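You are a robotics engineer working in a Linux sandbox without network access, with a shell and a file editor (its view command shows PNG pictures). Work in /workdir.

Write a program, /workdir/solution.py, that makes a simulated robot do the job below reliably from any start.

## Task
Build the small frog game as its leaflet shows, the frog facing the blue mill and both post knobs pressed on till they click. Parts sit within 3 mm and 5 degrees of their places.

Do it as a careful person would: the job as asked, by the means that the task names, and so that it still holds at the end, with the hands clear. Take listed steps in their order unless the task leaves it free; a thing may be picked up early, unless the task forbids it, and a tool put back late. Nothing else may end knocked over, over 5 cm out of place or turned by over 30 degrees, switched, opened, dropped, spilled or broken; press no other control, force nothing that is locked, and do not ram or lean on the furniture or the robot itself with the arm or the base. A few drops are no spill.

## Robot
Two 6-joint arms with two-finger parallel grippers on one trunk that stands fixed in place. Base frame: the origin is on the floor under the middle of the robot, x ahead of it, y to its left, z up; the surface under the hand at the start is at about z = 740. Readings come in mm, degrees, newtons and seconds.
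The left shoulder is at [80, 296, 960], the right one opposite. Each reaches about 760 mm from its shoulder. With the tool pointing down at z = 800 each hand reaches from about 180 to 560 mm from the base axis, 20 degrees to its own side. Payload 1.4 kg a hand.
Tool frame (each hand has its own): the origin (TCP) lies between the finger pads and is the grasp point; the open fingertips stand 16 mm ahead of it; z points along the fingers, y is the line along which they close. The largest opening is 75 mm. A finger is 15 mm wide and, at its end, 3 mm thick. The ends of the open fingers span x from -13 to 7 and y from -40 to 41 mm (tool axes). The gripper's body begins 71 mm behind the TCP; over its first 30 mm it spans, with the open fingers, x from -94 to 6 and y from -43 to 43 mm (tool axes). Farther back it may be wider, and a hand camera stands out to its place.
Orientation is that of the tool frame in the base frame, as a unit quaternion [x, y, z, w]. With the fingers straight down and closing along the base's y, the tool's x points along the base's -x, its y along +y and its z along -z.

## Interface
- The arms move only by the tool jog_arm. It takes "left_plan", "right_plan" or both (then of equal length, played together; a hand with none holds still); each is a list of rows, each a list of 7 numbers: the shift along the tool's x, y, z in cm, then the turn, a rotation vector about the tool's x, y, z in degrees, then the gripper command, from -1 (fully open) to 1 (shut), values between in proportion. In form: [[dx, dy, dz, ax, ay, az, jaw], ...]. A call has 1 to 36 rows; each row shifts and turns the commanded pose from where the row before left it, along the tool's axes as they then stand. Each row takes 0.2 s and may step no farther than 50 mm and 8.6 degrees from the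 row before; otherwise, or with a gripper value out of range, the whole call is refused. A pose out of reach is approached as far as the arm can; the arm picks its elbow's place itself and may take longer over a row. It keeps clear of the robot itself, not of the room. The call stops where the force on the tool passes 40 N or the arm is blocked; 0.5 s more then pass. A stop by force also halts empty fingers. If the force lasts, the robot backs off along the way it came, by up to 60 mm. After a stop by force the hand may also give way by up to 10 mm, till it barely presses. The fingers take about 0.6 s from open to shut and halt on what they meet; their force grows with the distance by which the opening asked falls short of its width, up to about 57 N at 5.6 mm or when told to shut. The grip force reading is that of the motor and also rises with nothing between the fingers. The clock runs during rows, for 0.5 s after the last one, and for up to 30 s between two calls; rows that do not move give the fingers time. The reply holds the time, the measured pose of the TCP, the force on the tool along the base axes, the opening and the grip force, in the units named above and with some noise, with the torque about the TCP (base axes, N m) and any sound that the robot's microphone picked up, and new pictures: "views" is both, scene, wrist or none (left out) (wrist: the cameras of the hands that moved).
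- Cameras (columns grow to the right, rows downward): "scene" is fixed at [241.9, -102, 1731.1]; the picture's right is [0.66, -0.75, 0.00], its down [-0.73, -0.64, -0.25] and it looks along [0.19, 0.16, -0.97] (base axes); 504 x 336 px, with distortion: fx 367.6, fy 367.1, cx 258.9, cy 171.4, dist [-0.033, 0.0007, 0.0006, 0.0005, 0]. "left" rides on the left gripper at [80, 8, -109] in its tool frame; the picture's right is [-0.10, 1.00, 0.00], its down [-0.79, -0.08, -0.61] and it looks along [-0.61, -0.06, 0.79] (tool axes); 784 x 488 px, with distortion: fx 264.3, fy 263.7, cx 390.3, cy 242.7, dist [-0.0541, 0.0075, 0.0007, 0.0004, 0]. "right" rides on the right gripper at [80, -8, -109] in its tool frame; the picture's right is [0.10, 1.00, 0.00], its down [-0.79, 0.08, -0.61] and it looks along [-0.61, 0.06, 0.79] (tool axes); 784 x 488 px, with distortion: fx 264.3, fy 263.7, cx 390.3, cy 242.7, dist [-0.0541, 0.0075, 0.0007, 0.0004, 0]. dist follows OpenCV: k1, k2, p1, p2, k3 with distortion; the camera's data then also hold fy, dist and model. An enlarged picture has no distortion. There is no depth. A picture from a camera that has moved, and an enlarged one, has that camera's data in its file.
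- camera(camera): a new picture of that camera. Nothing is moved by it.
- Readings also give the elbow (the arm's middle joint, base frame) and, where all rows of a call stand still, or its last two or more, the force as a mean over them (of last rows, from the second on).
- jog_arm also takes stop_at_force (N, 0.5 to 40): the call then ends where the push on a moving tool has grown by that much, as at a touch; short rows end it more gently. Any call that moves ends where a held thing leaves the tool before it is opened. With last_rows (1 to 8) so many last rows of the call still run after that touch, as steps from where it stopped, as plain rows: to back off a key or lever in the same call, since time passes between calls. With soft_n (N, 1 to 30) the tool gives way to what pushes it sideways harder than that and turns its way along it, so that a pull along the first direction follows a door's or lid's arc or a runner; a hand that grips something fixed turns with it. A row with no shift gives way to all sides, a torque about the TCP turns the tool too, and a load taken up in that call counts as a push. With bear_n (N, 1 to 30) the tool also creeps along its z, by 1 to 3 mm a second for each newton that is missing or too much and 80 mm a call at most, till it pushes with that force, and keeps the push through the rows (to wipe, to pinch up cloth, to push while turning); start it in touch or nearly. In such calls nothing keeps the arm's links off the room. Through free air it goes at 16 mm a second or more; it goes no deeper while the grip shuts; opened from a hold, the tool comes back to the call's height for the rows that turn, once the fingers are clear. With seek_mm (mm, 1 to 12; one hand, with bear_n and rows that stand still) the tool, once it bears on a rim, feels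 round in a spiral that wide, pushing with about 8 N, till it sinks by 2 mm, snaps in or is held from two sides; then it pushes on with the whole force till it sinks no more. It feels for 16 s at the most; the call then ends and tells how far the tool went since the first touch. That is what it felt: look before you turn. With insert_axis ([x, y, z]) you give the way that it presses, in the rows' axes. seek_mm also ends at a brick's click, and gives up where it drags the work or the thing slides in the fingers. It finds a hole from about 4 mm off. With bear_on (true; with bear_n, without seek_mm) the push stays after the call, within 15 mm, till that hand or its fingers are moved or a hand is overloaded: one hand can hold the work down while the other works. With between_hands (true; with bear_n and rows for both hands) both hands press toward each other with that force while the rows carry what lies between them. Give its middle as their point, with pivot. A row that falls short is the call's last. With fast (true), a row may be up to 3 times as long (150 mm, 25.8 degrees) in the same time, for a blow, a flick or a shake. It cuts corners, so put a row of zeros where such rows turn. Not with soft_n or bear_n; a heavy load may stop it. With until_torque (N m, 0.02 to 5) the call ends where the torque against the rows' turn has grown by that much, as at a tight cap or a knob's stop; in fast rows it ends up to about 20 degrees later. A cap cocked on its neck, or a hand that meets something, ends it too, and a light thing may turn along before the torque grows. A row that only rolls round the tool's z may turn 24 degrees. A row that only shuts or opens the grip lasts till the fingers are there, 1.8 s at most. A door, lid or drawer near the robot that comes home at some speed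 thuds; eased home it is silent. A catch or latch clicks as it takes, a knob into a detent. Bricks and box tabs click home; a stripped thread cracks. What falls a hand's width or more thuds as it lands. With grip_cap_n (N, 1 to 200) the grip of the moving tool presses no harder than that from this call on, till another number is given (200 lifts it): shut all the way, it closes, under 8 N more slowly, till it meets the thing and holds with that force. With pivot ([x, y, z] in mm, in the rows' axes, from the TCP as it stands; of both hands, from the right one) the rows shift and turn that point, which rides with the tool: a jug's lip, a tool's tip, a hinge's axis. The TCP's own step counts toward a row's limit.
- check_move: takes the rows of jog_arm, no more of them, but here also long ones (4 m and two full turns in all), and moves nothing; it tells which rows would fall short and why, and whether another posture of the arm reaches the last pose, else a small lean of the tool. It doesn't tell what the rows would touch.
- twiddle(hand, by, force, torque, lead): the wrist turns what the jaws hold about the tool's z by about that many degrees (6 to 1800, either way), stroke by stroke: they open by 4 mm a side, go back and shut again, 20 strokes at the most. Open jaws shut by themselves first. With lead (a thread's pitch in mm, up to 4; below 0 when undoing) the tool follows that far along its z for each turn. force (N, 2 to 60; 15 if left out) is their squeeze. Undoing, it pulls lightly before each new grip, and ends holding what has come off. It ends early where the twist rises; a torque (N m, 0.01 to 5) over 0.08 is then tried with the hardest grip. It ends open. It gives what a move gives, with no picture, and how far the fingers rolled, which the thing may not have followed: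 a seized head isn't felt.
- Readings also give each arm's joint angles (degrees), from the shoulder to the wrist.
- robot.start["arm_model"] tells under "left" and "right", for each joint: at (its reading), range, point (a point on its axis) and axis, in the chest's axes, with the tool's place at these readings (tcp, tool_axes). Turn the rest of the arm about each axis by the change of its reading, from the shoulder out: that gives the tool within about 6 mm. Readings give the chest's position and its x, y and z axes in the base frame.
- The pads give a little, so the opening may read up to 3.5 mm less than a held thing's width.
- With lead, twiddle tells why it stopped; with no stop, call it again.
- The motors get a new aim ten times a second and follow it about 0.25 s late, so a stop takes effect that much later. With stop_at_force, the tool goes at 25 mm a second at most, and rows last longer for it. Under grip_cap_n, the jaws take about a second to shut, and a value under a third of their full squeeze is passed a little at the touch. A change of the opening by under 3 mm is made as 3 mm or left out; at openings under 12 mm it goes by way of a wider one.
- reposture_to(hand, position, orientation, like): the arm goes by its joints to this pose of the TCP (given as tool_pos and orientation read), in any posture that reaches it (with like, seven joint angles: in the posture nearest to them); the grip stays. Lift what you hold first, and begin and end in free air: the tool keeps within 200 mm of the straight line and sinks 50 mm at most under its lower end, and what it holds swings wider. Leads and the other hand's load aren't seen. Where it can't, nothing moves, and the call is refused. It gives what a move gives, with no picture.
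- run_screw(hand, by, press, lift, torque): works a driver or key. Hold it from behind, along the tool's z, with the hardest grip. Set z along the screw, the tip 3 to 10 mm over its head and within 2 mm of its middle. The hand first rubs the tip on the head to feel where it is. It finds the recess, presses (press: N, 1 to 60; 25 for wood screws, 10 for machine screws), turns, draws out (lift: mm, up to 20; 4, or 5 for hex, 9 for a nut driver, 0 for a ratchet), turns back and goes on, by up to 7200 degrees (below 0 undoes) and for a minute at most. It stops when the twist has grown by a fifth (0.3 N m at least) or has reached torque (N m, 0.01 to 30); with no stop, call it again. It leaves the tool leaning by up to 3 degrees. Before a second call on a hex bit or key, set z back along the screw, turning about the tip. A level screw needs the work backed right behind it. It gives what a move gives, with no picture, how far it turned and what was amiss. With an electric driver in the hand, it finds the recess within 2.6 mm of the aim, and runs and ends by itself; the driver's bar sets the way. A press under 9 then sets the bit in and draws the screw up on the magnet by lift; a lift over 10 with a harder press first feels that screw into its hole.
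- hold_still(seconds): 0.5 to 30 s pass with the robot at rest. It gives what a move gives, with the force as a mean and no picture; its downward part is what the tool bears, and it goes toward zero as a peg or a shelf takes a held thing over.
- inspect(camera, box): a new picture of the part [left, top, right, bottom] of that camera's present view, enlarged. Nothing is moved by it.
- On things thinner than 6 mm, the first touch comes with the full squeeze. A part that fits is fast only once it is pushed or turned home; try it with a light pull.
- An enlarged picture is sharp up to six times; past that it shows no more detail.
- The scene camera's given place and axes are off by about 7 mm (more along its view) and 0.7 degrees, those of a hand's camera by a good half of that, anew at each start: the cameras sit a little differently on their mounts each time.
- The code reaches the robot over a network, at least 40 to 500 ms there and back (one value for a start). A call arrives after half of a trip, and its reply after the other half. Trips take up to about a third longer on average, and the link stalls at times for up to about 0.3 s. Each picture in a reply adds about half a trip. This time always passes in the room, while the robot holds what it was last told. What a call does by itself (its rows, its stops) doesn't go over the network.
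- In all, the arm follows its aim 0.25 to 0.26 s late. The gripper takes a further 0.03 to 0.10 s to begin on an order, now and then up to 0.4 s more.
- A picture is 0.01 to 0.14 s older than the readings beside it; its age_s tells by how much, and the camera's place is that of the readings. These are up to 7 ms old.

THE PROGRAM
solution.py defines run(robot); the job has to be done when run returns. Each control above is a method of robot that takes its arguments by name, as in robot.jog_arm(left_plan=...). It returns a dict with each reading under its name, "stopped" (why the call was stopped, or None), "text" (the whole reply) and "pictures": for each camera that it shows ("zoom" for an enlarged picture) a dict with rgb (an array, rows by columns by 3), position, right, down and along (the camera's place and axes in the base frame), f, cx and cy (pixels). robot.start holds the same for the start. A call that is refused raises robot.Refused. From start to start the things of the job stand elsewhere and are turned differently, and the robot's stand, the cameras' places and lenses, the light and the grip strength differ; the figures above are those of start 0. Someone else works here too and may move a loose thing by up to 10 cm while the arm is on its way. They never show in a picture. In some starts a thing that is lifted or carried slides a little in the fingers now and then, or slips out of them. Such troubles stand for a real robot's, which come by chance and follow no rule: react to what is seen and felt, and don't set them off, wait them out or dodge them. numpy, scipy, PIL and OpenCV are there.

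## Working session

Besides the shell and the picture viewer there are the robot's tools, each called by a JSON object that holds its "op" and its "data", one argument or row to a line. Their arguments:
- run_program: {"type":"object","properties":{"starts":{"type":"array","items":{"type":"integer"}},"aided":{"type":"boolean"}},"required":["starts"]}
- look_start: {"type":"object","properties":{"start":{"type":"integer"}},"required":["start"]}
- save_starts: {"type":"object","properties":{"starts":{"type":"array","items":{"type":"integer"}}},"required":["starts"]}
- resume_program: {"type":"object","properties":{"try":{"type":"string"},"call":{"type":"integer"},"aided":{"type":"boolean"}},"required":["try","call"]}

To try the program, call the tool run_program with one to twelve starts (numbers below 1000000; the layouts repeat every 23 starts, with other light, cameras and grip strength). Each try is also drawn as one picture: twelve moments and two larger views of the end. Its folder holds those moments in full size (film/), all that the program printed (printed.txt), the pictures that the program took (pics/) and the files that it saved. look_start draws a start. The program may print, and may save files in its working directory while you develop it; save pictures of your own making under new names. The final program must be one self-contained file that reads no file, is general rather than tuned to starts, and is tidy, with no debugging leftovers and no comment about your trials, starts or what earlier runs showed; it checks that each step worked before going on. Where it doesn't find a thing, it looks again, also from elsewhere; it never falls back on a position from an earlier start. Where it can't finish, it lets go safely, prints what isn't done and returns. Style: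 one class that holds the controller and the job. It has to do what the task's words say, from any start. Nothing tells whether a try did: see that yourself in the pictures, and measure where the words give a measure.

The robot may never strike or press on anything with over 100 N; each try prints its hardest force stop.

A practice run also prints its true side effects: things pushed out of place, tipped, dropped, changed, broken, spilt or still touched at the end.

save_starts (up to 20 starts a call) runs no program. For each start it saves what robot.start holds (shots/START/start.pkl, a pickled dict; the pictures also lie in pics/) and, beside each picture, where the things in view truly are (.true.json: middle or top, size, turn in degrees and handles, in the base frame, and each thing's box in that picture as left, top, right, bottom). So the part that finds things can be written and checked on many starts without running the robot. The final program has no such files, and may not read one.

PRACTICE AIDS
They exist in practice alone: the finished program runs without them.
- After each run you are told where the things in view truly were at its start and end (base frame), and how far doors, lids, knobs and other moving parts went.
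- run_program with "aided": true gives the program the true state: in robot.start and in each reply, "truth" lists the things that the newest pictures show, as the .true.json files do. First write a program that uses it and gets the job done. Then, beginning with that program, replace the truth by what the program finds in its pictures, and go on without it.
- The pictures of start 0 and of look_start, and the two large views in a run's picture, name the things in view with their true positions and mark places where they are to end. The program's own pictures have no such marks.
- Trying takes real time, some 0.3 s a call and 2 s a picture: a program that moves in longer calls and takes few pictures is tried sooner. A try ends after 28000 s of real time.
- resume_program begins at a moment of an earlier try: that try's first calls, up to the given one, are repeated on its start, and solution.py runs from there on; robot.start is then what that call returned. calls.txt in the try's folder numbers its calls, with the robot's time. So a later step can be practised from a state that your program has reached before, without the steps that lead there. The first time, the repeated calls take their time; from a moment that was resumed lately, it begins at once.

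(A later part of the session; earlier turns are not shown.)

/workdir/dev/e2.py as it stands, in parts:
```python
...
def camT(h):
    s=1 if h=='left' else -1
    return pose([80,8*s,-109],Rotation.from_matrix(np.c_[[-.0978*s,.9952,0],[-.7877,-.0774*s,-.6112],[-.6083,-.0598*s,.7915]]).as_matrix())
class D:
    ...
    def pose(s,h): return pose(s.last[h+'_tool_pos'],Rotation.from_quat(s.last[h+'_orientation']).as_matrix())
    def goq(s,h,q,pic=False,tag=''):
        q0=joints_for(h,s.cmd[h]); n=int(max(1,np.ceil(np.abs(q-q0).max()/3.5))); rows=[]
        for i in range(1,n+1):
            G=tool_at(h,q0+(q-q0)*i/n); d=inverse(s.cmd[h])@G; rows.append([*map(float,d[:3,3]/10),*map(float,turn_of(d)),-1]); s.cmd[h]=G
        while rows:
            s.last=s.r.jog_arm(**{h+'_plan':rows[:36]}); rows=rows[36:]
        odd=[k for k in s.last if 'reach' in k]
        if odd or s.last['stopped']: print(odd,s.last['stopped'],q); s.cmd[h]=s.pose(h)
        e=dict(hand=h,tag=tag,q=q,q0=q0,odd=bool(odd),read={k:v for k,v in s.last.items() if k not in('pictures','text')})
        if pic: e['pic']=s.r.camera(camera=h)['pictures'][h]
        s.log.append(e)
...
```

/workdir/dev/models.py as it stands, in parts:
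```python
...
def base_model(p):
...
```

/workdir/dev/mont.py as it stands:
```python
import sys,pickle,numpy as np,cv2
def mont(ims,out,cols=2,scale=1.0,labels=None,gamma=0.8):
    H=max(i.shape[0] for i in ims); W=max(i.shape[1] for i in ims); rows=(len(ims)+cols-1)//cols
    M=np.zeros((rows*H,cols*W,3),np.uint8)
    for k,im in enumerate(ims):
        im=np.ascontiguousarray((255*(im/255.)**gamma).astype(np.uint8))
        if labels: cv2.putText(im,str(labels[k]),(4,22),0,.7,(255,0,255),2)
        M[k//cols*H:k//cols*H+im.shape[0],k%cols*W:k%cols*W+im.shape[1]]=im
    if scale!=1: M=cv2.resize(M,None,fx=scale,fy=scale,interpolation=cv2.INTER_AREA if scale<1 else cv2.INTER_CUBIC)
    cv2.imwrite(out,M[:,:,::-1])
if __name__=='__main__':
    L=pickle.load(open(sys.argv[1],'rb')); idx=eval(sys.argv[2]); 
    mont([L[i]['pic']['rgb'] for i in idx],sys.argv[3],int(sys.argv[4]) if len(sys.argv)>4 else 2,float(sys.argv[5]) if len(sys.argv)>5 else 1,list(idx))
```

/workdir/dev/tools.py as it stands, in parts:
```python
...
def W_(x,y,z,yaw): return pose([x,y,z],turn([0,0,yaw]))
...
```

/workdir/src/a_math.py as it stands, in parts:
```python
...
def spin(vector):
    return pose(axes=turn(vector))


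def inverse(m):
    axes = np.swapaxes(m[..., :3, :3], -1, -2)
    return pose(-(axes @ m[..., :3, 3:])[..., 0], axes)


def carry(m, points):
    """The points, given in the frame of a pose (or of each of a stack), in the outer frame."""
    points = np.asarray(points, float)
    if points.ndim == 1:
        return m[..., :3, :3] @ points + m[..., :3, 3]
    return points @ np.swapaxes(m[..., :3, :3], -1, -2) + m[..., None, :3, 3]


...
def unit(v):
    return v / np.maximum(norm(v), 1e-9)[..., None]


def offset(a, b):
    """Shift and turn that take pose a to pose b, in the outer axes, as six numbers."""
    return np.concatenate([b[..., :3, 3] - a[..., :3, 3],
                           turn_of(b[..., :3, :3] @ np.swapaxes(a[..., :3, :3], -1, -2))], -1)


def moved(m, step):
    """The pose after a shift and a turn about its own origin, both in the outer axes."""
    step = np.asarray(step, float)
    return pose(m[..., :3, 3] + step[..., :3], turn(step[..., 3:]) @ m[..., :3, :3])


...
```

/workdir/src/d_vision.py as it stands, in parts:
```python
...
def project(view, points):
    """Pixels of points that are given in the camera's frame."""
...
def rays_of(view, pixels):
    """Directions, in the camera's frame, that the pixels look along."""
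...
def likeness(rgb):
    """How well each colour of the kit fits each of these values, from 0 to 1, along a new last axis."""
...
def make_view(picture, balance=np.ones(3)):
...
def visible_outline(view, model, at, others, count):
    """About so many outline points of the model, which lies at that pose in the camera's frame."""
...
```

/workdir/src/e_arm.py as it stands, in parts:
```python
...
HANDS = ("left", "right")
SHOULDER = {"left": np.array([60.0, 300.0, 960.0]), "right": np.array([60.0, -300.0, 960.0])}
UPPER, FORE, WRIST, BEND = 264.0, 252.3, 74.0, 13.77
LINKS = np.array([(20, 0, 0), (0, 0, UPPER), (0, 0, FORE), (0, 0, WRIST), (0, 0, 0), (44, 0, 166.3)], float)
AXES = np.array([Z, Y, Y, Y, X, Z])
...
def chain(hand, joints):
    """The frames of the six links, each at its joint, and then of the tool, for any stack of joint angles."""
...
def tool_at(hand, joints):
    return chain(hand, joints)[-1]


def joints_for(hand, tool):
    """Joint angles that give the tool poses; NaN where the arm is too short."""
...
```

{"op": "run_program", "data": {
  "starts": [0,5,19],
  "aided": true
}}

```text
start 0: the program crashed; ended at 137 s after 75 calls; force stops 0; side effects: none; picture: runs/011_start0/film.png
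truly, at the start (base frame, mm): small frog game base middle [455.0, 20.0, 818.0], turned -90.0 degrees; brass frog middle [477.0, -213.0, 765.0], turned -116.0 degrees; blue mill middle [301.0, -242.0, 753.0], turned -146.0 degrees; yellow bridge middle [335.0, 41.0, 763.0], turned 122.0 degrees; sloping side board middle [452.0, 225.0, 785.0], turned 7.0 degrees; yellow bridge middle [617.0, -80.0, 760.0], turned 89.0 degrees; sloping side board middle [447.0, 263.0, 785.0], turned 7.0 degrees; lettered back board middle [442.0, 301.0, 794.0], turned 7.0 degrees; top rail middle [298.0, 69.0, 746.0], turned -87.0 degrees; yellow sun middle [593.0, 33.0, 766.0], turned -24.0 degrees; post knob middle [584.0, 109.0, 753.0], turned 119.0 degrees; post knob middle [355.0, 161.0, 753.0], turned 141.0 degrees; board holder middle [447.0, 263.0, 754.0], turned 7.0 degrees; peg holder middle [449.0, -151.0, 752.0], turned -83.0 degrees; piston wing nut middle [430.0, 570.0, 751.0], turned -90.0 degrees; brass follower middle [340.0, 600.0, 745.0], turned -90.0 degrees
truly, at the end (base frame, mm): small frog game base middle [455.0, 20.0, 818.0], turned -90.0 degrees; brass frog middle [477.0, -213.0, 765.0], turned -116.0 degrees; blue mill middle [301.0, -242.0, 753.0], turned -146.0 degrees; yellow bridge middle [335.0, 41.0, 763.0], turned 122.0 degrees; sloping side board middle [452.0, 225.0, 785.0], turned 7.0 degrees; yellow bridge middle [617.0, -80.0, 760.0], turned 89.0 degrees; sloping side board middle [447.0, 263.0, 785.0], turned 7.0 degrees; lettered back board middle [442.0, 301.0, 794.0], turned 7.0 degrees; top rail middle [298.0, 69.0, 746.0], turned -87.0 degrees; yellow sun middle [593.0, 33.0, 766.0], turned -24.0 degrees; post knob middle [584.0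, 109.0, 753.0], turned 119.0 degrees; post knob middle [355.0, 161.0, 753.0], turned 141.0 degrees; peg holder middle [449.0, -151.0, 752.0], turned -83.0 degrees; board holder middle [447.0, 263.0, 754.0], turned 7.0 degrees; frog game leaflet middle [788.0, 48.0, 873.0], turned -85.0 degrees
{'name': 'small frog game base', 'centre': [455.0, 20.0, 818.0], 'size': [220.0, 190.0, 157.0], 'yaw': -90.0, 'tilt': 0, 'foot_top_z': [740.0, 897.0]}
1113
Traceback (most recent call last):
  File "solution.py", line 166, in run
    for sg in (1,-1): d.goq(h,q+sg*rng.choice([-1,1],6)*2.5,True,'near')
                      ~~~~~^^^^^^^^^^^^^^^^^^^^^^^^^^^^^^^^^^^^^^^^^^^^^
  File "solution.py", line 143, in goq
    s.last=s.r.jog_arm(**{h+'_plan':rows[:36]}); rows=rows[36:]
           ~~~~~~~~~~~^^^^^^^^^^^^^^^^^^^^^^^^^
Refused: row 1 steps farther than a row can; nothing moved

start 5: the program crashed; ended at 167 s after 76 calls; force stops 0; side effects: none; picture: runs/011_start5/film.png
truly, at the start (base frame, mm): small frog game base middle [467.0, -92.0, 818.0], turned -96.0 degrees; brass frog middle [451.0, -329.0, 764.0], turned -26.0 degrees; blue mill middle [542.0, -355.0, 753.0], turned 99.0 degrees; yellow bridge middle [294.0, -351.0, 760.0], turned 12.0 degrees; sloping side board middle [437.0, 98.0, 785.0], turned -1.0 degrees; yellow bridge middle [353.0, -337.0, 760.0], turned 123.0 degrees; sloping side board middle [437.0, 136.0, 785.0], turned -1.0 degrees; lettered back board middle [438.0, 174.0, 794.0], turned -1.0 degrees; top rail middle [298.0, -87.0, 746.0], turned -95.0 degrees; yellow sun middle [274.0, -268.0, 766.0], turned -114.0 degrees; post knob middle [569.0, 282.0, 753.0], turned -131.0 degrees; post knob middle [316.0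, 94.0, 753.0], turned 101.0 degrees; brass follower middle [340.0, 500.0, 745.0], turned -90.0 degrees; piston wing nut middle [430.0, 470.0, 751.0], turned -90.0 degrees; peg holder middle [415.0, -260.0, 752.0], turned -90.0 degrees; piston spacer middle [340.0, 600.0, 752.0], turned -90.0 degrees
truly, at the end (base frame, mm): small frog game base middle [467.0, -92.0, 818.0], turned -96.0 degrees; brass frog middle [451.0, -329.0, 764.0], turned -26.0 degrees; blue mill middle [542.0, -355.0, 753.0], turned 99.0 degrees; yellow bridge middle [294.0, -351.0, 760.0], turned 12.0 degrees; sloping side board middle [437.0, 98.0, 785.0], turned -1.0 degrees; yellow bridge middle [353.0, -337.0, 760.0], turned 123.0 degrees; sloping side board middle [437.0, 136.0, 785.0], turned -1.0 degrees; lettered back board middle [438.0, 174.0, 794.0], turned -1.0 degrees; top rail middle [298.0, -87.0, 746.0], turned -95.0 degrees; yellow sun middle [274.0, -268.0, 766.0], turned -114.0 degrees; post knob middle [569.0, 282.0, 753.0], turned -131.0 degrees; post knob middle [316.0, 94.0, 753.0], turned 101.0 degrees; board holder middle [437.0, 136.0, 754.0], turned -1.0 degrees; peg holder middle [415.0, -260.0, 752.0], turned -90.0 degrees; frog game leaflet middle [785.0, -51.0, 873.0], turned -76.0 degrees
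{'name': 'small frog game base', 'centre': [467.0, -92.0, 818.0], 'size': [220.0, 190.0, 157.0], 'yaw': -96.0, 'tilt': 0, 'foot_top_z': [740.0, 897.0]}
955
Traceback (most recent call last):
  File "solution.py", line 166, in run
    for sg in (1,-1): d.goq(h,q+sg*rng.choice([-1,1],6)*2.5,True,'near')
                      ~~~~~^^^^^^^^^^^^^^^^^^^^^^^^^^^^^^^^^^^^^^^^^^^^^
  File "solution.py", line 143, in goq
    s.last=s.r.jog_arm(**{h+'_plan':rows[:36]}); rows=rows[36:]
           ~~~~~~~~~~~^^^^^^^^^^^^^^^^^^^^^^^^^
Refused: row 1 steps farther than a row can; nothing moved

start 19: the program crashed; ended at 133 s after 76 calls; force stops 0; side effects: none; picture: runs/011_start19/film.png
truly, at the start (base frame, mm): small frog game base middle [466.0, 1.0, 818.0], turned -93.0 degrees; brass frog middle [306.0, 7.0, 777.0], turned 131.0 degrees; blue mill middle [601.0, 163.0, 753.0], turned 104.0 degrees; yellow bridge middle [532.0, -231.0, 760.0], turned -158.0 degrees; sloping side board middle [475.0, 173.0, 785.0], turned -7.0 degrees; yellow bridge middle [381.0, -245.0, 760.0], turned -93.0 degrees; sloping side board middle [479.0, 211.0, 785.0], turned -7.0 degrees; lettered back board middle [484.0, 249.0, 794.0], turned -7.0 degrees; top rail middle [312.0, 10.0, 746.0], turned -90.0 degrees; yellow sun middle [610.0, -23.0, 766.0], turned -131.0 degrees; post knob middle [307.0, 276.0, 753.0], turned -98.0 degrees; post knob middle [598.0, 61.0, 753.0], turned -169.0 degrees; peg holder middle [415.0, -160.0, 752.0], turned -90.0 degrees; brass follower middle [340.0, 600.0, 745.0], turned -90.0 degrees; piston wing nut middle [430.0, 570.0, 751.0], turned -90.0 degrees; piston spacer middle [340.0, 700.0, 752.0], turned -90.0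 degrees
truly, at the end (base frame, mm): small frog game base middle [444.0, 21.0, 818.0], turned -93.0 degrees; brass frog middle [306.0, 7.0, 777.0], turned 131.0 degrees; blue mill middle [601.0, 163.0, 753.0], turned 104.0 degrees; yellow bridge middle [532.0, -231.0, 760.0], turned -158.0 degrees; sloping side board middle [475.0, 173.0, 785.0], turned -7.0 degrees; yellow bridge middle [381.0, -245.0, 760.0], turned -93.0 degrees; sloping side board middle [479.0, 211.0, 785.0], turned -7.0 degrees; lettered back board middle [484.0, 249.0, 794.0], turned -7.0 degrees; top rail middle [312.0, 10.0, 746.0], turned -90.0 degrees; yellow sun middle [610.0, -23.0, 766.0], turned -131.0 degrees; post knob middle [307.0, 276.0, 753.0], turned -98.0 degrees; post knob middle [598.0, 61.0, 753.0], turned -169.0 degrees; board holder middle [479.0, 211.0, 754.0], turned -7.0 degrees; frog game leaflet middle [773.0, 6.0, 873.0], turned -90.0 degrees; peg holder middle [415.0, -160.0, 752.0], turned -90.0 degrees
{'name': 'small frog game base', 'centre': [466.0, 1.0, 818.0], 'size': [220.0, 190.0, 157.0], 'yaw': -93.0, 'tilt': 0, 'foot_top_z': [740.0, 897.0]}
1106
Traceback (most recent call last):
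  File "solution.py", line 166, in run
    for sg in (1,-1): d.goq(h,q+sg*rng.choice([-1,1],6)*2.5,True,'near')
                      ~~~~~^^^^^^^^^^^^^^^^^^^^^^^^^^^^^^^^^^^^^^^^^^^^^
  File "solution.py", line 143, in goq
    s.last=s.r.jog_arm(**{h+'_plan':rows[:36]}); rows=rows[36:]
           ~~~~~~~~~~~^^^^^^^^^^^^^^^^^^^^^^^^^
Refused: row 1 steps farther than a row can; nothing moved
```

```bash
cd /workdir; python3 - <<'E'
s=open('dev/e2.py').read()
s=s.replace("np.abs(q-q0).max()/3.5)))","np.abs(q-q0).sum()/8)))")
open('dev/e2.py','w').write(s)
E
cat src/a_math.py src/e_arm.py dev/e2.py > solution.py
```

```text
(no output)
```

{"op": "run_program", "data": {
  "starts": [0,5],
  "aided": true
}}

```text
start 0: the program ran to its end; ended at 442 s after 248 calls; force stops 0; side effects: none; picture: runs/012_start0/film.png
truly, at the start (base frame, mm): small frog game base middle [455.0, 20.0, 818.0], turned -90.0 degrees; brass frog middle [477.0, -213.0, 765.0], turned -116.0 degrees; blue mill middle [301.0, -242.0, 753.0], turned -146.0 degrees; yellow bridge middle [335.0, 41.0, 763.0], turned 122.0 degrees; sloping side board middle [452.0, 225.0, 785.0], turned 7.0 degrees; yellow bridge middle [617.0, -80.0, 760.0], turned 89.0 degrees; sloping side board middle [447.0, 263.0, 785.0], turned 7.0 degrees; lettered back board middle [442.0, 301.0, 794.0], turned 7.0 degrees; top rail middle [298.0, 69.0, 746.0], turned -87.0 degrees; yellow sun middle [593.0, 33.0, 766.0], turned -24.0 degrees; post knob middle [584.0, 109.0, 753.0], turned 119.0 degrees; post knob middle [355.0, 161.0, 753.0], turned 141.0 degrees; board holder middle [447.0, 263.0, 754.0], turned 7.0 degrees; peg holder middle [449.0, -151.0, 752.0], turned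 -83.0 degrees; piston wing nut middle [430.0, 570.0, 751.0], turned -90.0 degrees; brass follower middle [340.0, 600.0, 745.0], turned -90.0 degrees
truly, at the end (base frame, mm): small frog game base middle [455.0, 20.0, 818.0], turned -90.0 degrees; brass frog middle [477.0, -213.0, 765.0], turned -116.0 degrees; blue mill middle [301.0, -242.0, 753.0], turned -146.0 degrees; yellow bridge middle [335.0, 41.0, 763.0], turned 122.0 degrees; sloping side board middle [452.0, 225.0, 785.0], turned 7.0 degrees; yellow bridge middle [617.0, -80.0, 760.0], turned 89.0 degrees; sloping side board middle [447.0, 263.0, 785.0], turned 7.0 degrees; lettered back board middle [442.0, 301.0, 794.0], turned 7.0 degrees; top rail middle [298.0, 69.0, 746.0], turned -87.0 degrees; yellow sun middle [593.0, 33.0, 766.0], turned -24.0 degrees; post knob middle [584.0, 109.0, 753.0], turned 119.0 degrees; post knob middle [355.0, 161.0, 753.0], turned 141.0 degrees; brass follower middle [340.0, 600.0, 745.0], turned -90.0 degrees; piston wing nut middle [430.0, 570.0, 751.0], turned -90.0 degrees; piston spacer middle [340.0, 700.0, 752.0], turned -90.0 degrees; board holder middle [447.0, 263.0, 754.0], turned 7.0 degrees
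{'name': 'small frog game base', 'centre': [455.0, 20.0, 818.0], 'size': [220.0, 190.0, 157.0], 'yaw': -90.0, 'tilt': 0, 'foot_top_z': [740.0, 897.0]}
1113
1096

start 5: the program ran to its end; ended at 469 s after 239 calls; force stops 0; side effects: none; picture: runs/012_start5/film.png
truly, at the start (base frame, mm): small frog game base middle [467.0, -92.0, 818.0], turned -96.0 degrees; brass frog middle [451.0, -329.0, 764.0], turned -26.0 degrees; blue mill middle [542.0, -355.0, 753.0], turned 99.0 degrees; yellow bridge middle [294.0, -351.0, 760.0], turned 12.0 degrees; sloping side board middle [437.0, 98.0, 785.0], turned -1.0 degrees; yellow bridge middle [353.0, -337.0, 760.0], turned 123.0 degrees; sloping side board middle [437.0, 136.0, 785.0], turned -1.0 degrees; lettered back board middle [438.0, 174.0, 794.0], turned -1.0 degrees; top rail middle [298.0, -87.0, 746.0], turned -95.0 degrees; yellow sun middle [274.0, -268.0, 766.0], turned -114.0 degrees; post knob middle [569.0, 282.0, 753.0], turned -131.0 degrees; post knob middle [316.0, 94.0, 753.0], turned 101.0 degrees; brass follower middle [340.0, 500.0, 745.0], turned -90.0 degrees; piston wing nut middle [430.0, 470.0, 751.0], turned -90.0 degrees; peg holder middle [415.0, -260.0, 752.0], turned -90.0 degrees; piston spacer middle [340.0, 600.0, 752.0], turned -90.0 degrees
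truly, at the end (base frame, mm): small frog game base middle [467.0, -92.0, 818.0], turned -96.0 degrees; brass frog middle [451.0, -329.0, 764.0], turned -26.0 degrees; blue mill middle [542.0, -355.0, 753.0], turned 99.0 degrees; yellow bridge middle [294.0, -351.0, 760.0], turned 12.0 degrees; sloping side board middle [437.0, 98.0, 785.0], turned -1.0 degrees; yellow bridge middle [353.0, -337.0, 760.0], turned 123.0 degrees; sloping side board middle [437.0, 136.0, 785.0], turned -1.0 degrees; lettered back board middle [438.0, 174.0, 794.0], turned -1.0 degrees; top rail middle [298.0, -87.0, 746.0], turned -95.0 degrees; yellow sun middle [274.0, -268.0, 766.0], turned -114.0 degrees; post knob middle [569.0, 282.0, 753.0], turned -131.0 degrees; post knob middle [316.0, 94.0, 753.0], turned 101.0 degrees; brass follower middle [340.0, 500.0, 745.0], turned -90.0 degrees; piston spacer middle [340.0, 600.0, 752.0], turned -90.0 degrees; piston wing nut middle [430.0, 470.0, 751.0], turned -90.0 degrees; peg holder middle [415.0, -260.0, 752.0], turned -90.0 degrees
{'name': 'small frog game base', 'centre': [467.0, -92.0, 818.0], 'size': [220.0, 190.0, 157.0], 'yaw': -96.0, 'tilt': 0, 'foot_top_z': [740.0, 897.0]}
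955
1186
```

```bash
cd /workdir; export OMP_NUM_THREADS=1; echo "exec(open('src/e_arm.py').read())" >> dev/tools.py; cat > dev/t3.py <<'E'
exec(open('dev/tools.py').read())
P=pickle.load(open('dev/base_fit.pkl','rb'))[0]; print({k:round(v,2) for k,v in P.items()})
def rd(e,h): return pose(e['read'][h+'_tool_pos'],Rotation.from_quat(e['read'][h+'_orientation']).as_matrix())
for st in (0,5):
    b,L=pickle.load(open(f'runs/012_start{st}/log.pkl','rb'))
    for h in HANDS:
        E=[e for e in L if e['hand']==h and e['tag']in('far','near')]
        err=np.array([joints_for(h,rd(e,h))-e['q'] for e in E]); sg=np.array([np.sign(e['q']-e['q0']) for e in E]); big=np.array([np.abs(e['q']-e['q0'])>2 for e in E])
        print(st,h,'odd',sum(e['odd'] for e in E))
        for j in range(6):
            print('   j',j,' +: %.2f sd %.2f   -: %.2f sd %.2f'%tuple(f(err[big[:,j]&(sg[:,j]==s),j]) for s in(1,-1) for f in(np.mean,np.std)))
E=[e for e in L if e['hand']=='left' and e['tag']=='step'][:24]
q0=E[-1]['q']
for e in E: print((e['q']-q0)[0].round(1),joints_for('left',rd(e,'left'))-q0)
E
python3 dev/t3.py
```

```text
{'deck': np.float64(43.81), 'dt': np.float64(13.7), 'bw': 110, 'bd': np.float64(95.01), 'px': np.float64(88.27), 'py': np.float64(73.22), 'fh': np.float64(29.9), 'rh': np.float64(89.9), 'pinx': np.float64(99.16), 'piny': np.float64(84.06), 'pinr': np.float64(4.03), 'pintop': 157, 'pinc': np.float64(2.53), 'pinch': np.float64(2.85), 'fy': np.float64(29.95), 'fs': np.float64(15.15), 'rx': np.float64(58.07), 'ry': np.float64(29.95), 'rr': np.float64(15.1), 'my': np.float64(-50.1), 'mr': np.float64(15.1), 's1': np.float64(41.09), 's2': np.float64(75.04), 'ss': np.float64(9.19), 'forkx': np.float64(19.12), 'forkt': np.float64(3.85), 'forkw': np.float64(7.93), 'forkh': np.float64(19.9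), 'forktop': np.float64(29.12), 'forkg': np.float64(3.03), 'forkl': np.float64(1.94), 'forkc': np.float64(3.0), 'rib': np.float64(8.09), 'slot': np.float64(4.54), 'ribt': np.float64(4.88), 'lead': np.float64(1.93), 'leadh': np.float64(2.89), 'sx': np.float64(99.12), 'by': np.float64(84.11), 'frib': np.float64(30.21), 'srib': np.float64(30.11), 'brib': np.float64(86.12), 'lip': np.float64(13.93), 'pf': 0.8, 'wall': np.float64(8.38)}
0 left odd 0
   j 0  +: -0.06 sd 0.11   -: 0.21 sd 0.10
   j 1  +: -0.66 sd 0.26   -: 0.42 sd 0.16
   j 2  +: -0.14 sd 0.23   -: 0.55 sd 0.47
   j 3  +: -0.31 sd 0.32   -: 0.32 sd 0.25
   j 4  +: -0.36 sd 0.19   -: 0.31 sd 0.14
   j 5  +: -0.28 sd 0.18   -: 0.33 sd 0.18
0 right odd 0
   j 0  +: -0.18 sd 0.09   -: 0.17 sd 0.14
   j 1  +: -0.42 sd 0.26   -: 0.82 sd 0.24
   j 2  +: -0.58 sd 0.27   -: 0.44 sd 0.39
   j 3  +: -0.37 sd 0.28   -: 0.37 sd 0.24
   j 4  +: -0.55 sd 0.18   -: 0.47 sd 0.20
   j 5  +: -0.41 sd 0.16   -: 0.13 sd 0.16
5 left odd 0
   j 0  +: -0.16 sd 0.07   -: 0.21 sd 0.09
   j 1  +: -1.02 sd 0.47   -: 0.51 sd 0.20
   j 2  +: 0.06 sd 0.37   -: 0.89 sd 0.73
   j 3  +: -0.50 sd 0.48   -: 0.27 sd 0.27
   j 4  +: -0.40 sd 0.16   -: 0.45 sd 0.21
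   j 5  +: -0.37 sd 0.15   -: 0.37 sd 0.18
5 right odd 0
   j 0  +: -0.21 sd 0.07   -: 0.14 sd 0.09
   j 1  +: -0.61 sd 0.22   -: 0.59 sd 0.15
   j 2  +: -0.49 sd 0.24   -: 0.22 sd 0.44
   j 3  +: -0.02 sd 0.30   -: 0.45 sd 0.31
   j 4  +: -0.51 sd 0.11   -: 0.41 sd 0.14
   j 5  +: -0.41 sd 0.21   -: 0.36 sd 0.24
0.4 [ 0.5   0.69 -0.32  0.3   0.57  0.43]
0.8 [ 0.64  0.77 -0.38  0.6   0.62  0.51]
1.2 [ 0.99  0.72 -0.57  0.98  0.91  0.74]
1.6 [ 1.38  0.66 -0.55  1.09  1.24  1.51]
2.0 [ 1.76  1.23 -1.15  1.63  1.55  1.61]
2.4 [ 2.24  1.81 -1.87  2.33  2.    2.05]
2.0 [ 2.07  1.76 -1.85  2.26  1.98  2.06]
1.6 [ 1.9   1.81 -1.97  2.13  1.95  2.01]
1.2 [ 1.42  1.43 -0.94  1.14  1.64  1.59]
0.8 [ 1.06  1.36 -0.84  1.    1.32  1.05]
0.4 [ 0.6   0.71 -0.22  0.42  1.    0.94]
0.0 [ 0.26  0.43 -0.07  0.11  0.65  0.36]
-0.4 [-0.12  0.31 -0.09  0.23  0.47  0.1 ]
-0.8 [-0.64 -0.15  0.68 -0.41 -0.39 -0.78]
-1.2 [-1.   -0.57  0.87 -0.7  -0.61 -0.86]
-1.6 [-1.34 -1.12  1.5  -1.31 -1.02 -1.47]
-2.0 [-1.74 -1.09  1.51 -1.38 -1.31 -1.58]
-2.4 [-2.17 -1.98  2.41 -2.1  -1.86 -2.17]
-2.0 [-1.99 -1.93  2.35 -2.04 -1.83 -2.07]
-1.6 [-1.79 -2.05  2.61 -2.1  -1.78 -1.98]
-1.2 [-1.48 -1.91  2.06 -1.44 -1.46 -1.84]
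-0.8 [-1.   -1.42  1.4  -1.   -1.06 -1.11]
-0.4 [-0.67 -1.07  1.1  -0.45 -0.7  -0.94]
0.0 [-0.25 -0.67  0.84 -0.18 -0.32 -0.29]
```

```bash
cd /workdir; export OMP_NUM_THREADS=1; cat > dev/t4.py <<'E'
exec(open('dev/tools.py').read())
P=pickle.load(open('dev/base_fit.pkl','rb'))[0]; m=base_model(P)
def shift_search(v,m,W,R=30):
    like=likeness(v.rgb); l=visible_outline(v,m,inverse(v.camera)@W,[],300)
    u=project(v,l.points); n=unit(project(v,l.points+.05*l.across)-u); k=(l.kind==1)&(l.colour!=PLAIN); u,n,c=u[k],n[k],l.colour[k]
    S=np.array(list(itertools.product(range(-R,R+1,2),repeat=2)))[:,None]
    a=np.clip(u+S-1.5*n,0,v.size-1).astype(int); b=np.clip(u+S+2.5*n,0,v.size-1).astype(int)
    s=S[(like[a[...,1],a[...,0],c]-like[b[...,1],b[...,0],c]).sum(1).argmax(),0]
    return v.camera@spin(np.degrees(np.cross(rays_of(v,u.mean(0)),rays_of(v,u.mean(0)+s))))@inverse(v.camera)@W
out={}
for st in (0,5):
    b,L=pickle.load(open(f'runs/012_start{st}/log.pkl','rb')); W=W_(*b['centre'][:2],740,b['yaw']); out[st]=[]
    for i,e in enumerate(L):
        if 'pic' not in e: continue
        v=make_view(e['pic']); W1=shift_search(v,m,W); rng=np.random.default_rng(0)
        r=max((fit(m,moved(W1,np.r_[rng.normal(size=3)*3*(k>0),0,0,0]),[(v,v.camera,[])],20) for k in range(3)),key=lambda r:r.score)
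        r=fit(m,r.pose,[(v,v.camera,[])],4,count=1500)
        out[st].append(dict(hand=e['hand'],i=i,cam=v.camera,at=inverse(v.camera)@r.pose,info=r.information,share=r.share,W=W,q=e['q'],q0=e['q0'],read=e['read'],tag=e['tag']))
    print(st,np.array([o['share'] for o in out[st]]))
pickle.dump(out,open('dev/cal.pkl','wb'))
E
time python3 dev/t4.py
cat > dev/t5.py <<'E'
exec(open('dev/tools.py').read()); exec(open('dev/e2.py').read())
from scipy.optimize import least_squares
out=pickle.load(open('dev/cal.pkl','rb')); m=base_model(pickle.load(open('dev/base_fit.pkl','rb'))[0])
def torques(h,q):
    F=chain(h,q); pts=[(1,(0,0,150),1.2),(2,(0,0,140),.9),(3,(0,0,50),.4),(5,(10,0,50),1.0)]; t=np.zeros(q.shape)
    for k,p,mass in pts:
        c=carry(F[k],np.array(p,float))
        for j in range(k+1): t[...,j]+=(np.cross(c-F[j][...,:3,3],-Z*mass*9.81e-3)*(F[j][...,:3,:3]@AXES[j])).sum(-1)
    return t
for st in out:
  for h in HANDS:
    O=[o for o in out[st] if o['hand']==h and o['share']>.35]; cam=np.array([o['cam'] for o in O]); at=np.array([o['at'] for o in O]); W=O[0]['W']
    rd=np.array([pose(o['read'][h+'_tool_pos'],Rotation.from_quat(o['read'][h+'_orientation']).as_matrix()) for o in O])
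    mount=inverse(rd)@cam; print(st,h,len(O),'mount',offset(camT(h),mount).mean(0),offset(camT(h),mount).std(0))
    M=moved(camT(h),offset(camT(h),mount).mean(0)); q=joints_for(h,cam@inverse(M)); tq=torques(h,q); sg=np.tanh(np.array([o['q']-o['q0'] for o in O]))
    def res(x,use):
        dq=x[:6]+use[0]*x[12:18]*tq+use[1]*x[18:24]*sg+use[2]*x[30:36]*np.tanh(tq*10)+use[3]*x[36:42]*(q-q.mean(0))/57
        r=offset(moved(W,x[24:30]*[1,1,1,0,0,1])@pose([0,0,60]),tool_at(h,q+dq)@M@moved(np.eye(4),x[6:12])@at@pose([0,0,60]))
        return r
    sd=np.r_[[2]*6,[4]*3,[.5]*3,[1]*6,[1]*6,[.5]*6,[1]*6,[1]*6]
    for use in ((0,0,0,0),(1,0,0,0),(1,1,0,0),(1,1,1,0),(1,1,1,1)):
        s=least_squares(lambda x:np.r_[(res(x,use)/[1,1,1,.25,.25,.25]).ravel(),x/sd],np.zeros(42),loss='soft_l1'); x=s.x
        print('  ',use,'mad',1.48*np.median(np.abs(res(x,use)),0))
        if use in((1,1,1,0),(1,1,1,1)): print('      off',x[:6],'cam',x[6:12],'\n      flex',x[12:18],'play',x[18:24],'gplay',x[30:36],'scale',x[36:42],x[24:30])
print(tq.mean(0),tq.std(0))
E
python3 dev/t5.py
```

```text
0 [0.61 0.7  0.63 0.68 0.6  0.68 0.66 0.67 0.73 0.79 0.78 0.71 0.72 0.64 0.66 0.65 0.69 0.76 0.7  0.62 0.74 0.7  0.63 0.7  0.68 0.63 0.64 0.76 0.73 0.74 0.71 0.75 0.65
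 0.78 0.76 0.64 0.62 0.73 0.71 0.64 0.61 0.59 0.74 0.74 0.64 0.77 0.65 0.66 0.65 0.66 0.72 0.76 0.68 0.65 0.72 0.63 0.66 0.66 0.62 0.65 0.73 0.65 0.65 0.73 0.69 0.71
 0.69 0.77]
5 [0.74 0.74 0.62 0.76 0.68 0.75 0.76 0.75 0.76 0.78 0.74 0.7  0.69 0.66 0.63 0.69 0.68 0.74 0.67 0.69 0.62 0.64 0.74 0.64 0.64 0.71 0.72 0.63 0.74 0.75 0.76 0.77 0.74
 0.77 0.75 0.6  0.75 0.69 0.74 0.68 0.74 0.67 0.69 0.68 0.68 0.63 0.68 0.7  0.66 0.7  0.6  0.58 0.59 0.69 0.72 0.62 0.62 0.65 0.54 0.61 0.55 0.64 0.72 0.58 0.62 0.61
 0.73 0.65]
0 left 34 mount [-1.02  0.5  -1.24  0.02 -0.05 -0.05] [0.29 0.23 0.25 0.11 0.07 0.07]
   (0, 0, 0, 0) mad [1.06 1.49 1.61 0.28 0.32 0.19]
   (1, 0, 0, 0) mad [0.63 1.31 1.11 0.22 0.24 0.19]
   (1, 1, 0, 0) mad [0.61 1.13 0.82 0.23 0.29 0.14]
   (1, 1, 1, 0) mad [0.53 0.82 0.84 0.21 0.25 0.14]
      off [-0.99 -0.22 -0.19 -0.61 -2.64 -0.06] cam [-1.21 -2.02 -1.65 -0.64  0.13  0.14] 
      flex [ 0.    0.03  0.13  0.22 -0.98  0.02] play [-0.15 -0.01  0.01  0.02 -0.04 -0.03] gplay [ 0.   -0.05 -0.05  0.11  0.16 -0.17] scale [0. 0. 0. 0. 0. 0.] [-0.03  0.08  0.28 -0.   -0.   -0.46]
   (1, 1, 1, 1) mad [0.48 0.85 0.92 0.22 0.2  0.14]
      off [-1.01 -0.8   0.36 -0.78 -2.68 -0.06] cam [-1.11 -1.98 -2.1  -0.62  0.11  0.12] 
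      flex [-0.    0.13  0.    0.42 -0.18  0.03] play [-0.16 -0.01  0.    0.01 -0.04 -0.06] gplay [-0.   -0.19  0.09  0.07  0.14  0.15] scale [ 0.16 -0.62  0.18  0.29  0.43  0.12] [-0.11  0.14  0.21  0.   -0.   -0.44]
0 right 34 mount [ 1.38 -0.42 -0.67  0.01 -0.01  0.04] [0.22 0.26 0.27 0.08 0.12 0.08]
   (0, 0, 0, 0) mad [1.34 1.41 1.3  0.25 0.26 0.22]
   (1, 0, 0, 0) mad [1.06 1.32 0.72 0.18 0.2  0.21]
   (1, 1, 0, 0) mad [0.44 0.9  0.57 0.16 0.22 0.07]
   (1, 1, 1, 0) mad [0.53 0.73 0.58 0.16 0.24 0.07]
      off [-0.19 -0.35 -0.25 -2.17 -0.76 -2.04] cam [ 1.82 -0.99 -4.09 -0.6   0.08 -0.12] 
      flex [-0.    0.05  0.1   0.13  0.09  0.04] play [-0.13 -0.02 -0.05 -0.05 -0.04 -0.02] gplay [ 0.   -0.09 -0.06  0.09  0.06  0.19] scale [0. 0. 0. 0. 0. 0.] [ 7.38  0.56  0.21  0.   -0.    0.2 ]
   (1, 1, 1, 1) mad [0.38 0.72 0.69 0.17 0.2  0.12]
      off [ 0.03 -0.53  0.58 -2.48 -0.77 -1.93] cam [ 1.76 -0.43 -4.58 -0.49  0.07 -0.13] 
      flex [ 0.   -0.01  0.08  0.04  0.64  0.03] play [-0.15 -0.02 -0.01 -0.06 -0.04 -0.08] gplay [-0.   -0.13  0.14  0.11  0.17  0.45] scale [ 0.44  0.33 -0.37 -0.16  0.55  0.12] [ 4.27  0.52  0.13 -0.   -0.    0.32]
5 left 34 mount [-0.93  0.48 -1.2   0.01 -0.06 -0.  ] [0.36 0.28 0.31 0.06 0.09 0.05]
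   (0, 0, 0, 0) mad [1.24 1.5  1.06 0.2  0.11 0.15]
   (1, 0, 0, 0) mad [0.78 1.45 0.96 0.14 0.14 0.16]
   (1, 1, 0, 0) mad [0.65 0.82 0.69 0.16 0.13 0.15]
   (1, 1, 1, 0) mad [0.64 0.89 0.74 0.17 0.13 0.14]
      off [ 0.95  0.62 -0.48  2.84  0.53  1.86] cam [-0.18 -1.9  -2.53 -0.02  0.03  0.14] 
      flex [ 0.    0.04 -0.06  0.54 -0.17 -0.05] play [-0.14 -0.09 -0.01 -0.03 -0.   -0.02] gplay [ 0.    0.15 -0.12  0.02  0.14  0.07] scale [0. 0. 0. 0. 0. 0.] [-3.71  1.65 -0.06  0.   -0.   -0.04]
   (1, 1, 1, 1) mad [0.57 0.85 0.77 0.19 0.16 0.17]
      off [ 0.99  0.76 -0.78  2.84  0.53  1.86] cam [-0.24 -1.6  -2.96 -0.04  0.03  0.14] 
      flex [-0.    0.06 -0.05  0.6  -0.41 -0.05] play [-0.13 -0.09 -0.01 -0.03 -0.   -0.02] gplay [-0.    0.18 -0.19 -0.01  0.17 -0.08] scale [-0.31 -0.18  0.04  0.13 -0.12 -0.03] [-2.63  1.33 -0.13 -0.   -0.   -0.  ]
5 right 34 mount [ 2.83 -0.62  0.53 -0.01 -0.06  0.03] [0.25 0.26 0.19 0.06 0.05 0.06]
   (0, 0, 0, 0) mad [1.54 1.68 1.66 0.29 0.38 0.18]
   (1, 0, 0, 0) mad [1.37 2.15 1.88 0.38 0.35 0.18]
   (1, 1, 0, 0) mad [1.19 1.16 1.77 0.41 0.36 0.09]
   (1, 1, 1, 0) mad [1.07 1.04 1.67 0.44 0.35 0.09]
      off [ 0.57  0.5   0.57  4.09  2.54 -1.46] cam [ 0.08  6.47  8.31 -0.    0.2   0.04] 
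      flex [ 0.    0.01 -0.15  0.4  -0.3  -0.01] play [-0.15 -0.09  0.01  0.01 -0.06 -0.02] gplay [-0.    0.12  0.14  0.17 -0.09 -0.04] scale [0. 0. 0. 0. 0. 0.] [-14.56  -0.26   0.12   0.    -0.    -0.36]
   (1, 1, 1, 1) mad [0.98 1.2  1.63 0.41 0.34 0.11]
      off [ 0.58  1.71 -0.08  3.95  2.49 -1.45] cam [0.06 6.73 7.58 0.01 0.2  0.04] 
      flex [ 0.   -0.18  0.02  0.35  0.27 -0.01] play [-0.14 -0.09  0.02  0.   -0.05  0.  ] gplay [ 0.    0.34 -0.02  0.15 -0.01 -0.17] scale [-0.16  1.16 -0.24 -0.01  0.37 -0.05] [-14.35  -0.26   0.05  -0.    -0.    -0.35]
[ 0.    6.71  4.95  0.28  0.07 -0.  ] [0.   1.42 0.3  0.3  0.29 0.04]
real	0m26.021s
user	0m24.563s
sys	0m1.018s
```

```bash
cd /workdir; export OMP_NUM_THREADS=1; cat > dev/t6.py <<'E'
exec(open('dev/t5.py').read().split('for st in out')[0])
def chain2(h,q,dl,base):
    end=pose(SHOULDER[h])@moved(np.eye(4),base)
    for k in range(6): end=end@spin(q[:,k,None]*AXES[k])@pose(LINKS[k]+dl[k])
    return end
for st in out:
  for h in HANDS:
    O=[o for o in out[st] if o['hand']==h and o['share']>.35]; cam=np.array([o['cam'] for o in O]); at=np.array([o['at'] for o in O]); W=O[0]['W']
    rd=np.array([pose(o['read'][h+'_tool_pos'],Rotation.from_quat(o['read'][h+'_orientation']).as_matrix()) for o in O])
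    mount=inverse(rd)@cam
    M=moved(camT(h),offset(camT(h),mount).mean(0)); q=joints_for(h,cam@inverse(M)); tq=torques(h,q); sg=np.tanh(np.array([o['q']-o['q0'] for o in O]))
    qr=np.array([o['read'][h+'_joint angles'] for o in O]); s_=1 if h=='left' else -1
    qj=np.c_[-s_*qr[:,0],qr[:,1],qr[:,3]-BEND,qr[:,4]+BEND,-s_*(qr[:,5]-90),-s_*qr[:,6]]
    print(st,h,'ik-joints',(q-qj).mean(0),(q-qj).std(0),'tool vs fk',offset(tool_at(h,qj),rd).mean(0), 'local',(inverse(tool_at(h,qj))@rd)[:,:3,3].mean(0),(inverse(tool_at(h,qj))@cam)[:,:3,3].mean(0))
    def res(x,use):
        dq=x[:6]+x[12:18]*tq+x[18:24]*sg
        a=at.copy(); a[:,2,3]*=1+use[2]*x[48]/100
        return offset(W@pose([0,0,60]),chain2(h,q+dq,use[0]*x[30:48].reshape(6,3),use[1]*x[24:30])@M@moved(np.eye(4),x[6:12])@a@pose([0,0,60]))
    sd=np.r_[[2]*6,[4]*3,[.5]*3,[1]*6,[1]*6,[5]*3,[1]*3,[3]*18,2]
    for use in ((0,0,0),(0,1,0),(1,0,0),(0,0,1),(1,1,1)):
        s=least_squares(lambda x:np.r_[(res(x,use)/[1,1,1,.25,.25,.25]).ravel(),x/sd],np.zeros(49),loss='soft_l1'); x=s.x
        print('  ',use,round(s.cost),'mad',1.48*np.median(np.abs(res(x,use)),0),'cam',x[6:12],x[48].round(2), x[24:30] if use[1] else '')
E
python3 dev/t6.py
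```

```text
0 left ik-joints [-0.01  0.04 -0.05  0.15 -0.01 -0.01] [0.05 0.06 0.1  0.07 0.06 0.05] tool vs fk [-0.1  -0.07 -0.04  0.01  0.01 -0.02] local [ 0.05 -0.03  0.03] [  79.01    8.46 -110.23]
   (0, 0, 0) 69 mad [0.77 0.84 1.01 0.33 0.36 0.22] cam [-1.15 -1.92 -2.   -0.67  0.1   0.09] 0.0 
   (0, 1, 0) 12 mad [0.39 0.32 0.27 0.08 0.08 0.05] cam [-0.39 -2.21 -1.9  -0.54  0.07  0.03] 0.0 [-0.3  -1.9  -1.29 -0.09 -1.32 -0.14]
   (1, 0, 0) 44 mad [0.84 0.51 0.62 0.21 0.16 0.15] cam [-0.19 -1.18 -1.2  -0.66  0.06  0.05] 0.0 
   (0, 0, 1) 68 mad [0.77 0.77 0.97 0.33 0.35 0.22] cam [-1.14 -1.91 -1.28 -0.67  0.1   0.09] -0.19 
   (1, 1, 1) 11 mad [0.42 0.34 0.26 0.08 0.08 0.05] cam [-0.29 -1.47 -1.09 -0.54  0.08  0.03] -0.02 [-0.56 -1.93 -1.15 -0.03 -1.35 -0.14]
0 right ik-joints [-0.01  0.01 -0.01  0.04 -0.09 -0.03] [0.04 0.05 0.06 0.07 0.07 0.06] tool vs fk [-0.03 -0.02 -0.06 -0.   -0.    0.01] local [-0.06 -0.06  0.03] [  81.31   -8.49 -109.64]
   (0, 0, 0) 93 mad [1.16 0.69 0.85 0.32 0.39 0.25] cam [ 2.41 -0.14 -7.06 -0.68  0.07 -0.14] 0.0 
   (0, 1, 0) 15 mad [0.39 0.25 0.5  0.08 0.07 0.05] cam [ 1.65 -0.67 -3.44 -0.45  0.11 -0.09] 0.0 [-8.92 -0.65 -0.62 -0.19 -0.72 -0.05]
   (1, 0, 0) 39 mad [0.34 0.81 0.98 0.13 0.14 0.17] cam [ 0.76  1.17 -4.52 -0.5   0.13 -0.05] 0.0 
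   (0, 0, 1) 90 mad [1.24 0.63 0.77 0.32 0.37 0.25] cam [ 2.4   0.04 -2.23 -0.66  0.08 -0.13] -1.23 
   (1, 1, 1) 14 mad [0.31 0.27 0.41 0.1  0.07 0.05] cam [ 1.05 -0.35 -1.13 -0.44  0.1  -0.07] -0.43 [-8.26 -0.82 -0.45 -0.16 -0.68 -0.05]
5 left ik-joints [-0.01 -0.02  0.03 -0.01  0.04  0.01] [0.05 0.05 0.1  0.05 0.04 0.04] tool vs fk [-0.08  0.01  0.03 -0.01  0.   -0.01] local [ 0.02 -0.01 -0.04] [  79.1     8.49 -110.24]
   (0, 0, 0) 60 mad [0.98 0.87 0.72 0.23 0.2  0.15] cam [-0.2  -2.42 -1.35 -0.01  0.04  0.15] 0.0 
   (0, 1, 0) 15 mad [0.25 0.33 0.28 0.08 0.08 0.05] cam [ 0.44 -0.58 -4.59 -0.01 -0.02  0.06] 0.0 [ 7.57 -3.59 -3.36  0.29 -0.67  0.18]
   (1, 0, 0) 45 mad [0.75 0.97 0.65 0.11 0.1  0.16] cam [ 0.17 -2.16 -0.52 -0.03 -0.    0.1 ] 0.0 
   (0, 0, 1) 60 mad [0.92 0.88 0.78 0.23 0.2  0.15] cam [-0.2  -2.4  -0.36 -0.01  0.04  0.15] -0.27 
   (1, 1, 1) 13 mad [0.28 0.24 0.3  0.1  0.08 0.05] cam [ 0.22 -0.64 -1.64 -0.   -0.02  0.07] -0.4 [ 6.49 -4.26 -1.8   0.29 -0.73  0.18]
5 right ik-joints [-0.01 -0.02  0.05 -0.02  0.03  0.02] [0.05 0.04 0.06 0.05 0.04 0.06] tool vs fk [-0.07 -0.05 -0.08  0.   -0.01 -0.02] local [0.04 0.06 0.03] [  82.88   -8.53 -108.44]
   (0, 0, 0) 208 mad [2.46 2.95 2.11 0.25 0.29 0.37] cam [-1.15  2.44 14.15 -0.12  0.23  0.09] 0.0 
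   (0, 1, 0) 26 mad [0.62 0.41 0.49 0.1  0.14 0.05] cam [-0.91  7.52  5.79  0.07  0.27  0.15] 0.0 [20.89 -2.65 -4.28 -0.49 -1.33  0.24]
   (1, 0, 0) 173 mad [1.53 3.36 1.71 0.21 0.3  0.26] cam [-0.65  1.73 11.13 -0.07  0.27  0.1 ] 0.0 
   (0, 0, 1) 208 mad [2.57 2.96 2.18 0.26 0.29 0.37] cam [-1.16  2.37 11.88 -0.13  0.23  0.09] 0.63 
   (1, 1, 1) 25 mad [0.59 0.5  0.37 0.1  0.14 0.05] cam [-0.5   4.77  4.18  0.08  0.28  0.14] -0.3 [20.84 -2.76 -3.33 -0.46 -1.33  0.24]
```

```bash
cd /workdir; export OMP_NUM_THREADS=1; cat > dev/t7.py <<'E'
exec(open('dev/tools.py').read())
L=pickle.load(open('runs/009_start12/log.pkl','rb'))
print([(i,l['tag'],l['hand'],l['box']) for i,l in enumerate(L) if i in(20,21,22,23,36,37,38,39)])
ims=[np.clip(L[i]['pic']['rgb'].astype(float)**.7*255**.3,0,255).astype(np.uint8) for i in (21,22,37,38)]
cv2.imwrite('pics/a.png',np.vstack([np.hstack(ims[:2]),np.hstack(ims[2:])])[...,::-1])
E
python3 dev/t7.py
```

```text
[(20, 'grip', 'left', None), (21, 'own', 'right', None), (22, 'own', 'right', [260, 160, 520, 322]), (23, 'scene', 'scene', [170, 180, 290, 260]), (36, 'grip', 'left', None), (37, 'own', 'right', None), (38, 'own', 'right', [260, 160, 520, 322]), (39, 'scene', 'scene', [170, 180, 290, 260])]
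```

View /workdir/pics/a.png

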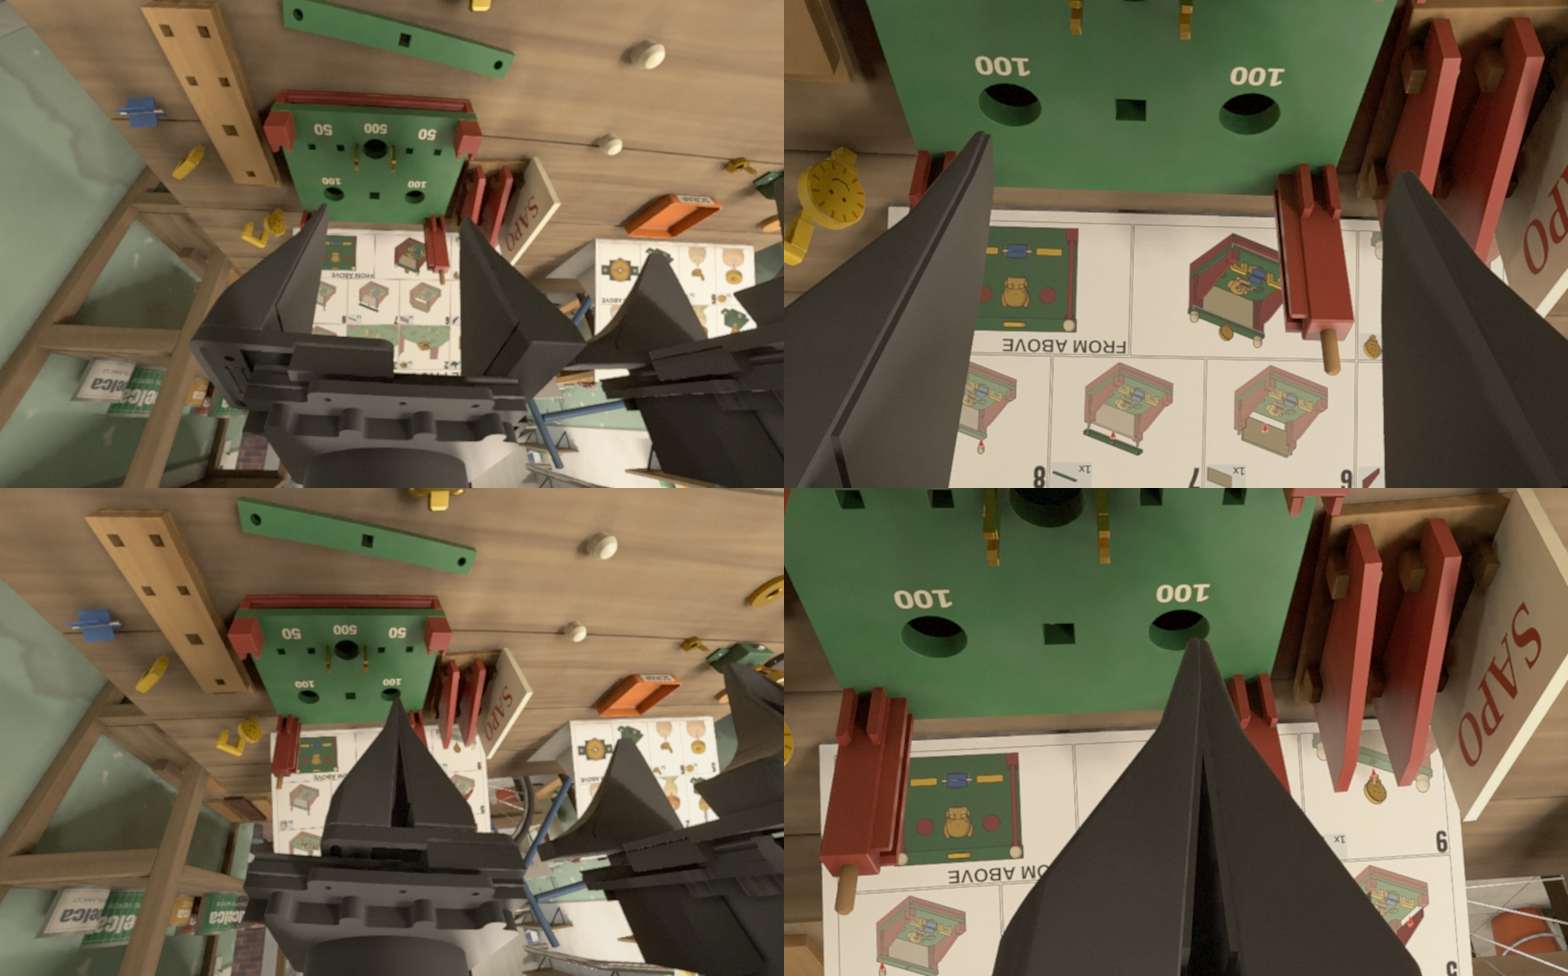

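```bash
cd /workdir; export OMP_NUM_THREADS=1; cat > dev/t7.py <<'E'
exec(open('dev/tools.py').read())
L=pickle.load(open('runs/009_start12/log.pkl','rb'))
I=[i for i,l in enumerate(L) if l['tag']=='grip']; print([(i,L[i]['box'] is None) for i in I]); print(L[I[0]]['read'].keys(), L[I[0]].keys())
ims=[]
for i in I:
    if L[i]['box'] is None: continue
    im=cv2.resize(np.clip(L[i]['pic']['rgb'].astype(float)**.6*255**.4,0,255).astype(np.uint8),(392,244),interpolation=cv2.INTER_AREA); cv2.putText(im,str(i),(5,20),0,.7,(255,255,0),2); ims.append(im)
while len(ims)%4: ims.append(ims[0]*0)
cv2.imwrite('pics/a.png',np.vstack([np.hstack(ims[k:k+4]) for k in range(0,len(ims),4)])[...,::-1])
E
python3 dev/t7.py; grep -n "grip" dev/e1.py | head
```

```text
[(20, True), (24, True), (28, True), (32, True), (36, True)]
dict_keys(['stopped', 'text', 'taken', 'truth']) dict_keys(['tag', 'hand', 'box', 'pic', 'read'])Traceback (most recent call last):
  File "/workdir/dev/t7.py", line 9, in <module>
    cv2.imwrite('pics/a.png',np.vstack([np.hstack(ims[k:k+4]) for k in range(0,len(ims),4)])[...,::-1])
                             ~~~~~~~~~^^^^^^^^^^^^^^^^^^^^^^^^^^^^^^^^^^^^^^^^^^^^^^^^^^^^^^
    return _nx.concatenate(arrs, 0, dtype=dtype, casting=casting)
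           ~~~~~~~~~~~~~~~^^^^^^^^^^^^^^^^^^^^^^^^^^^^^^^^^^^^^^^
ValueError: need at least one array to concatenate
```

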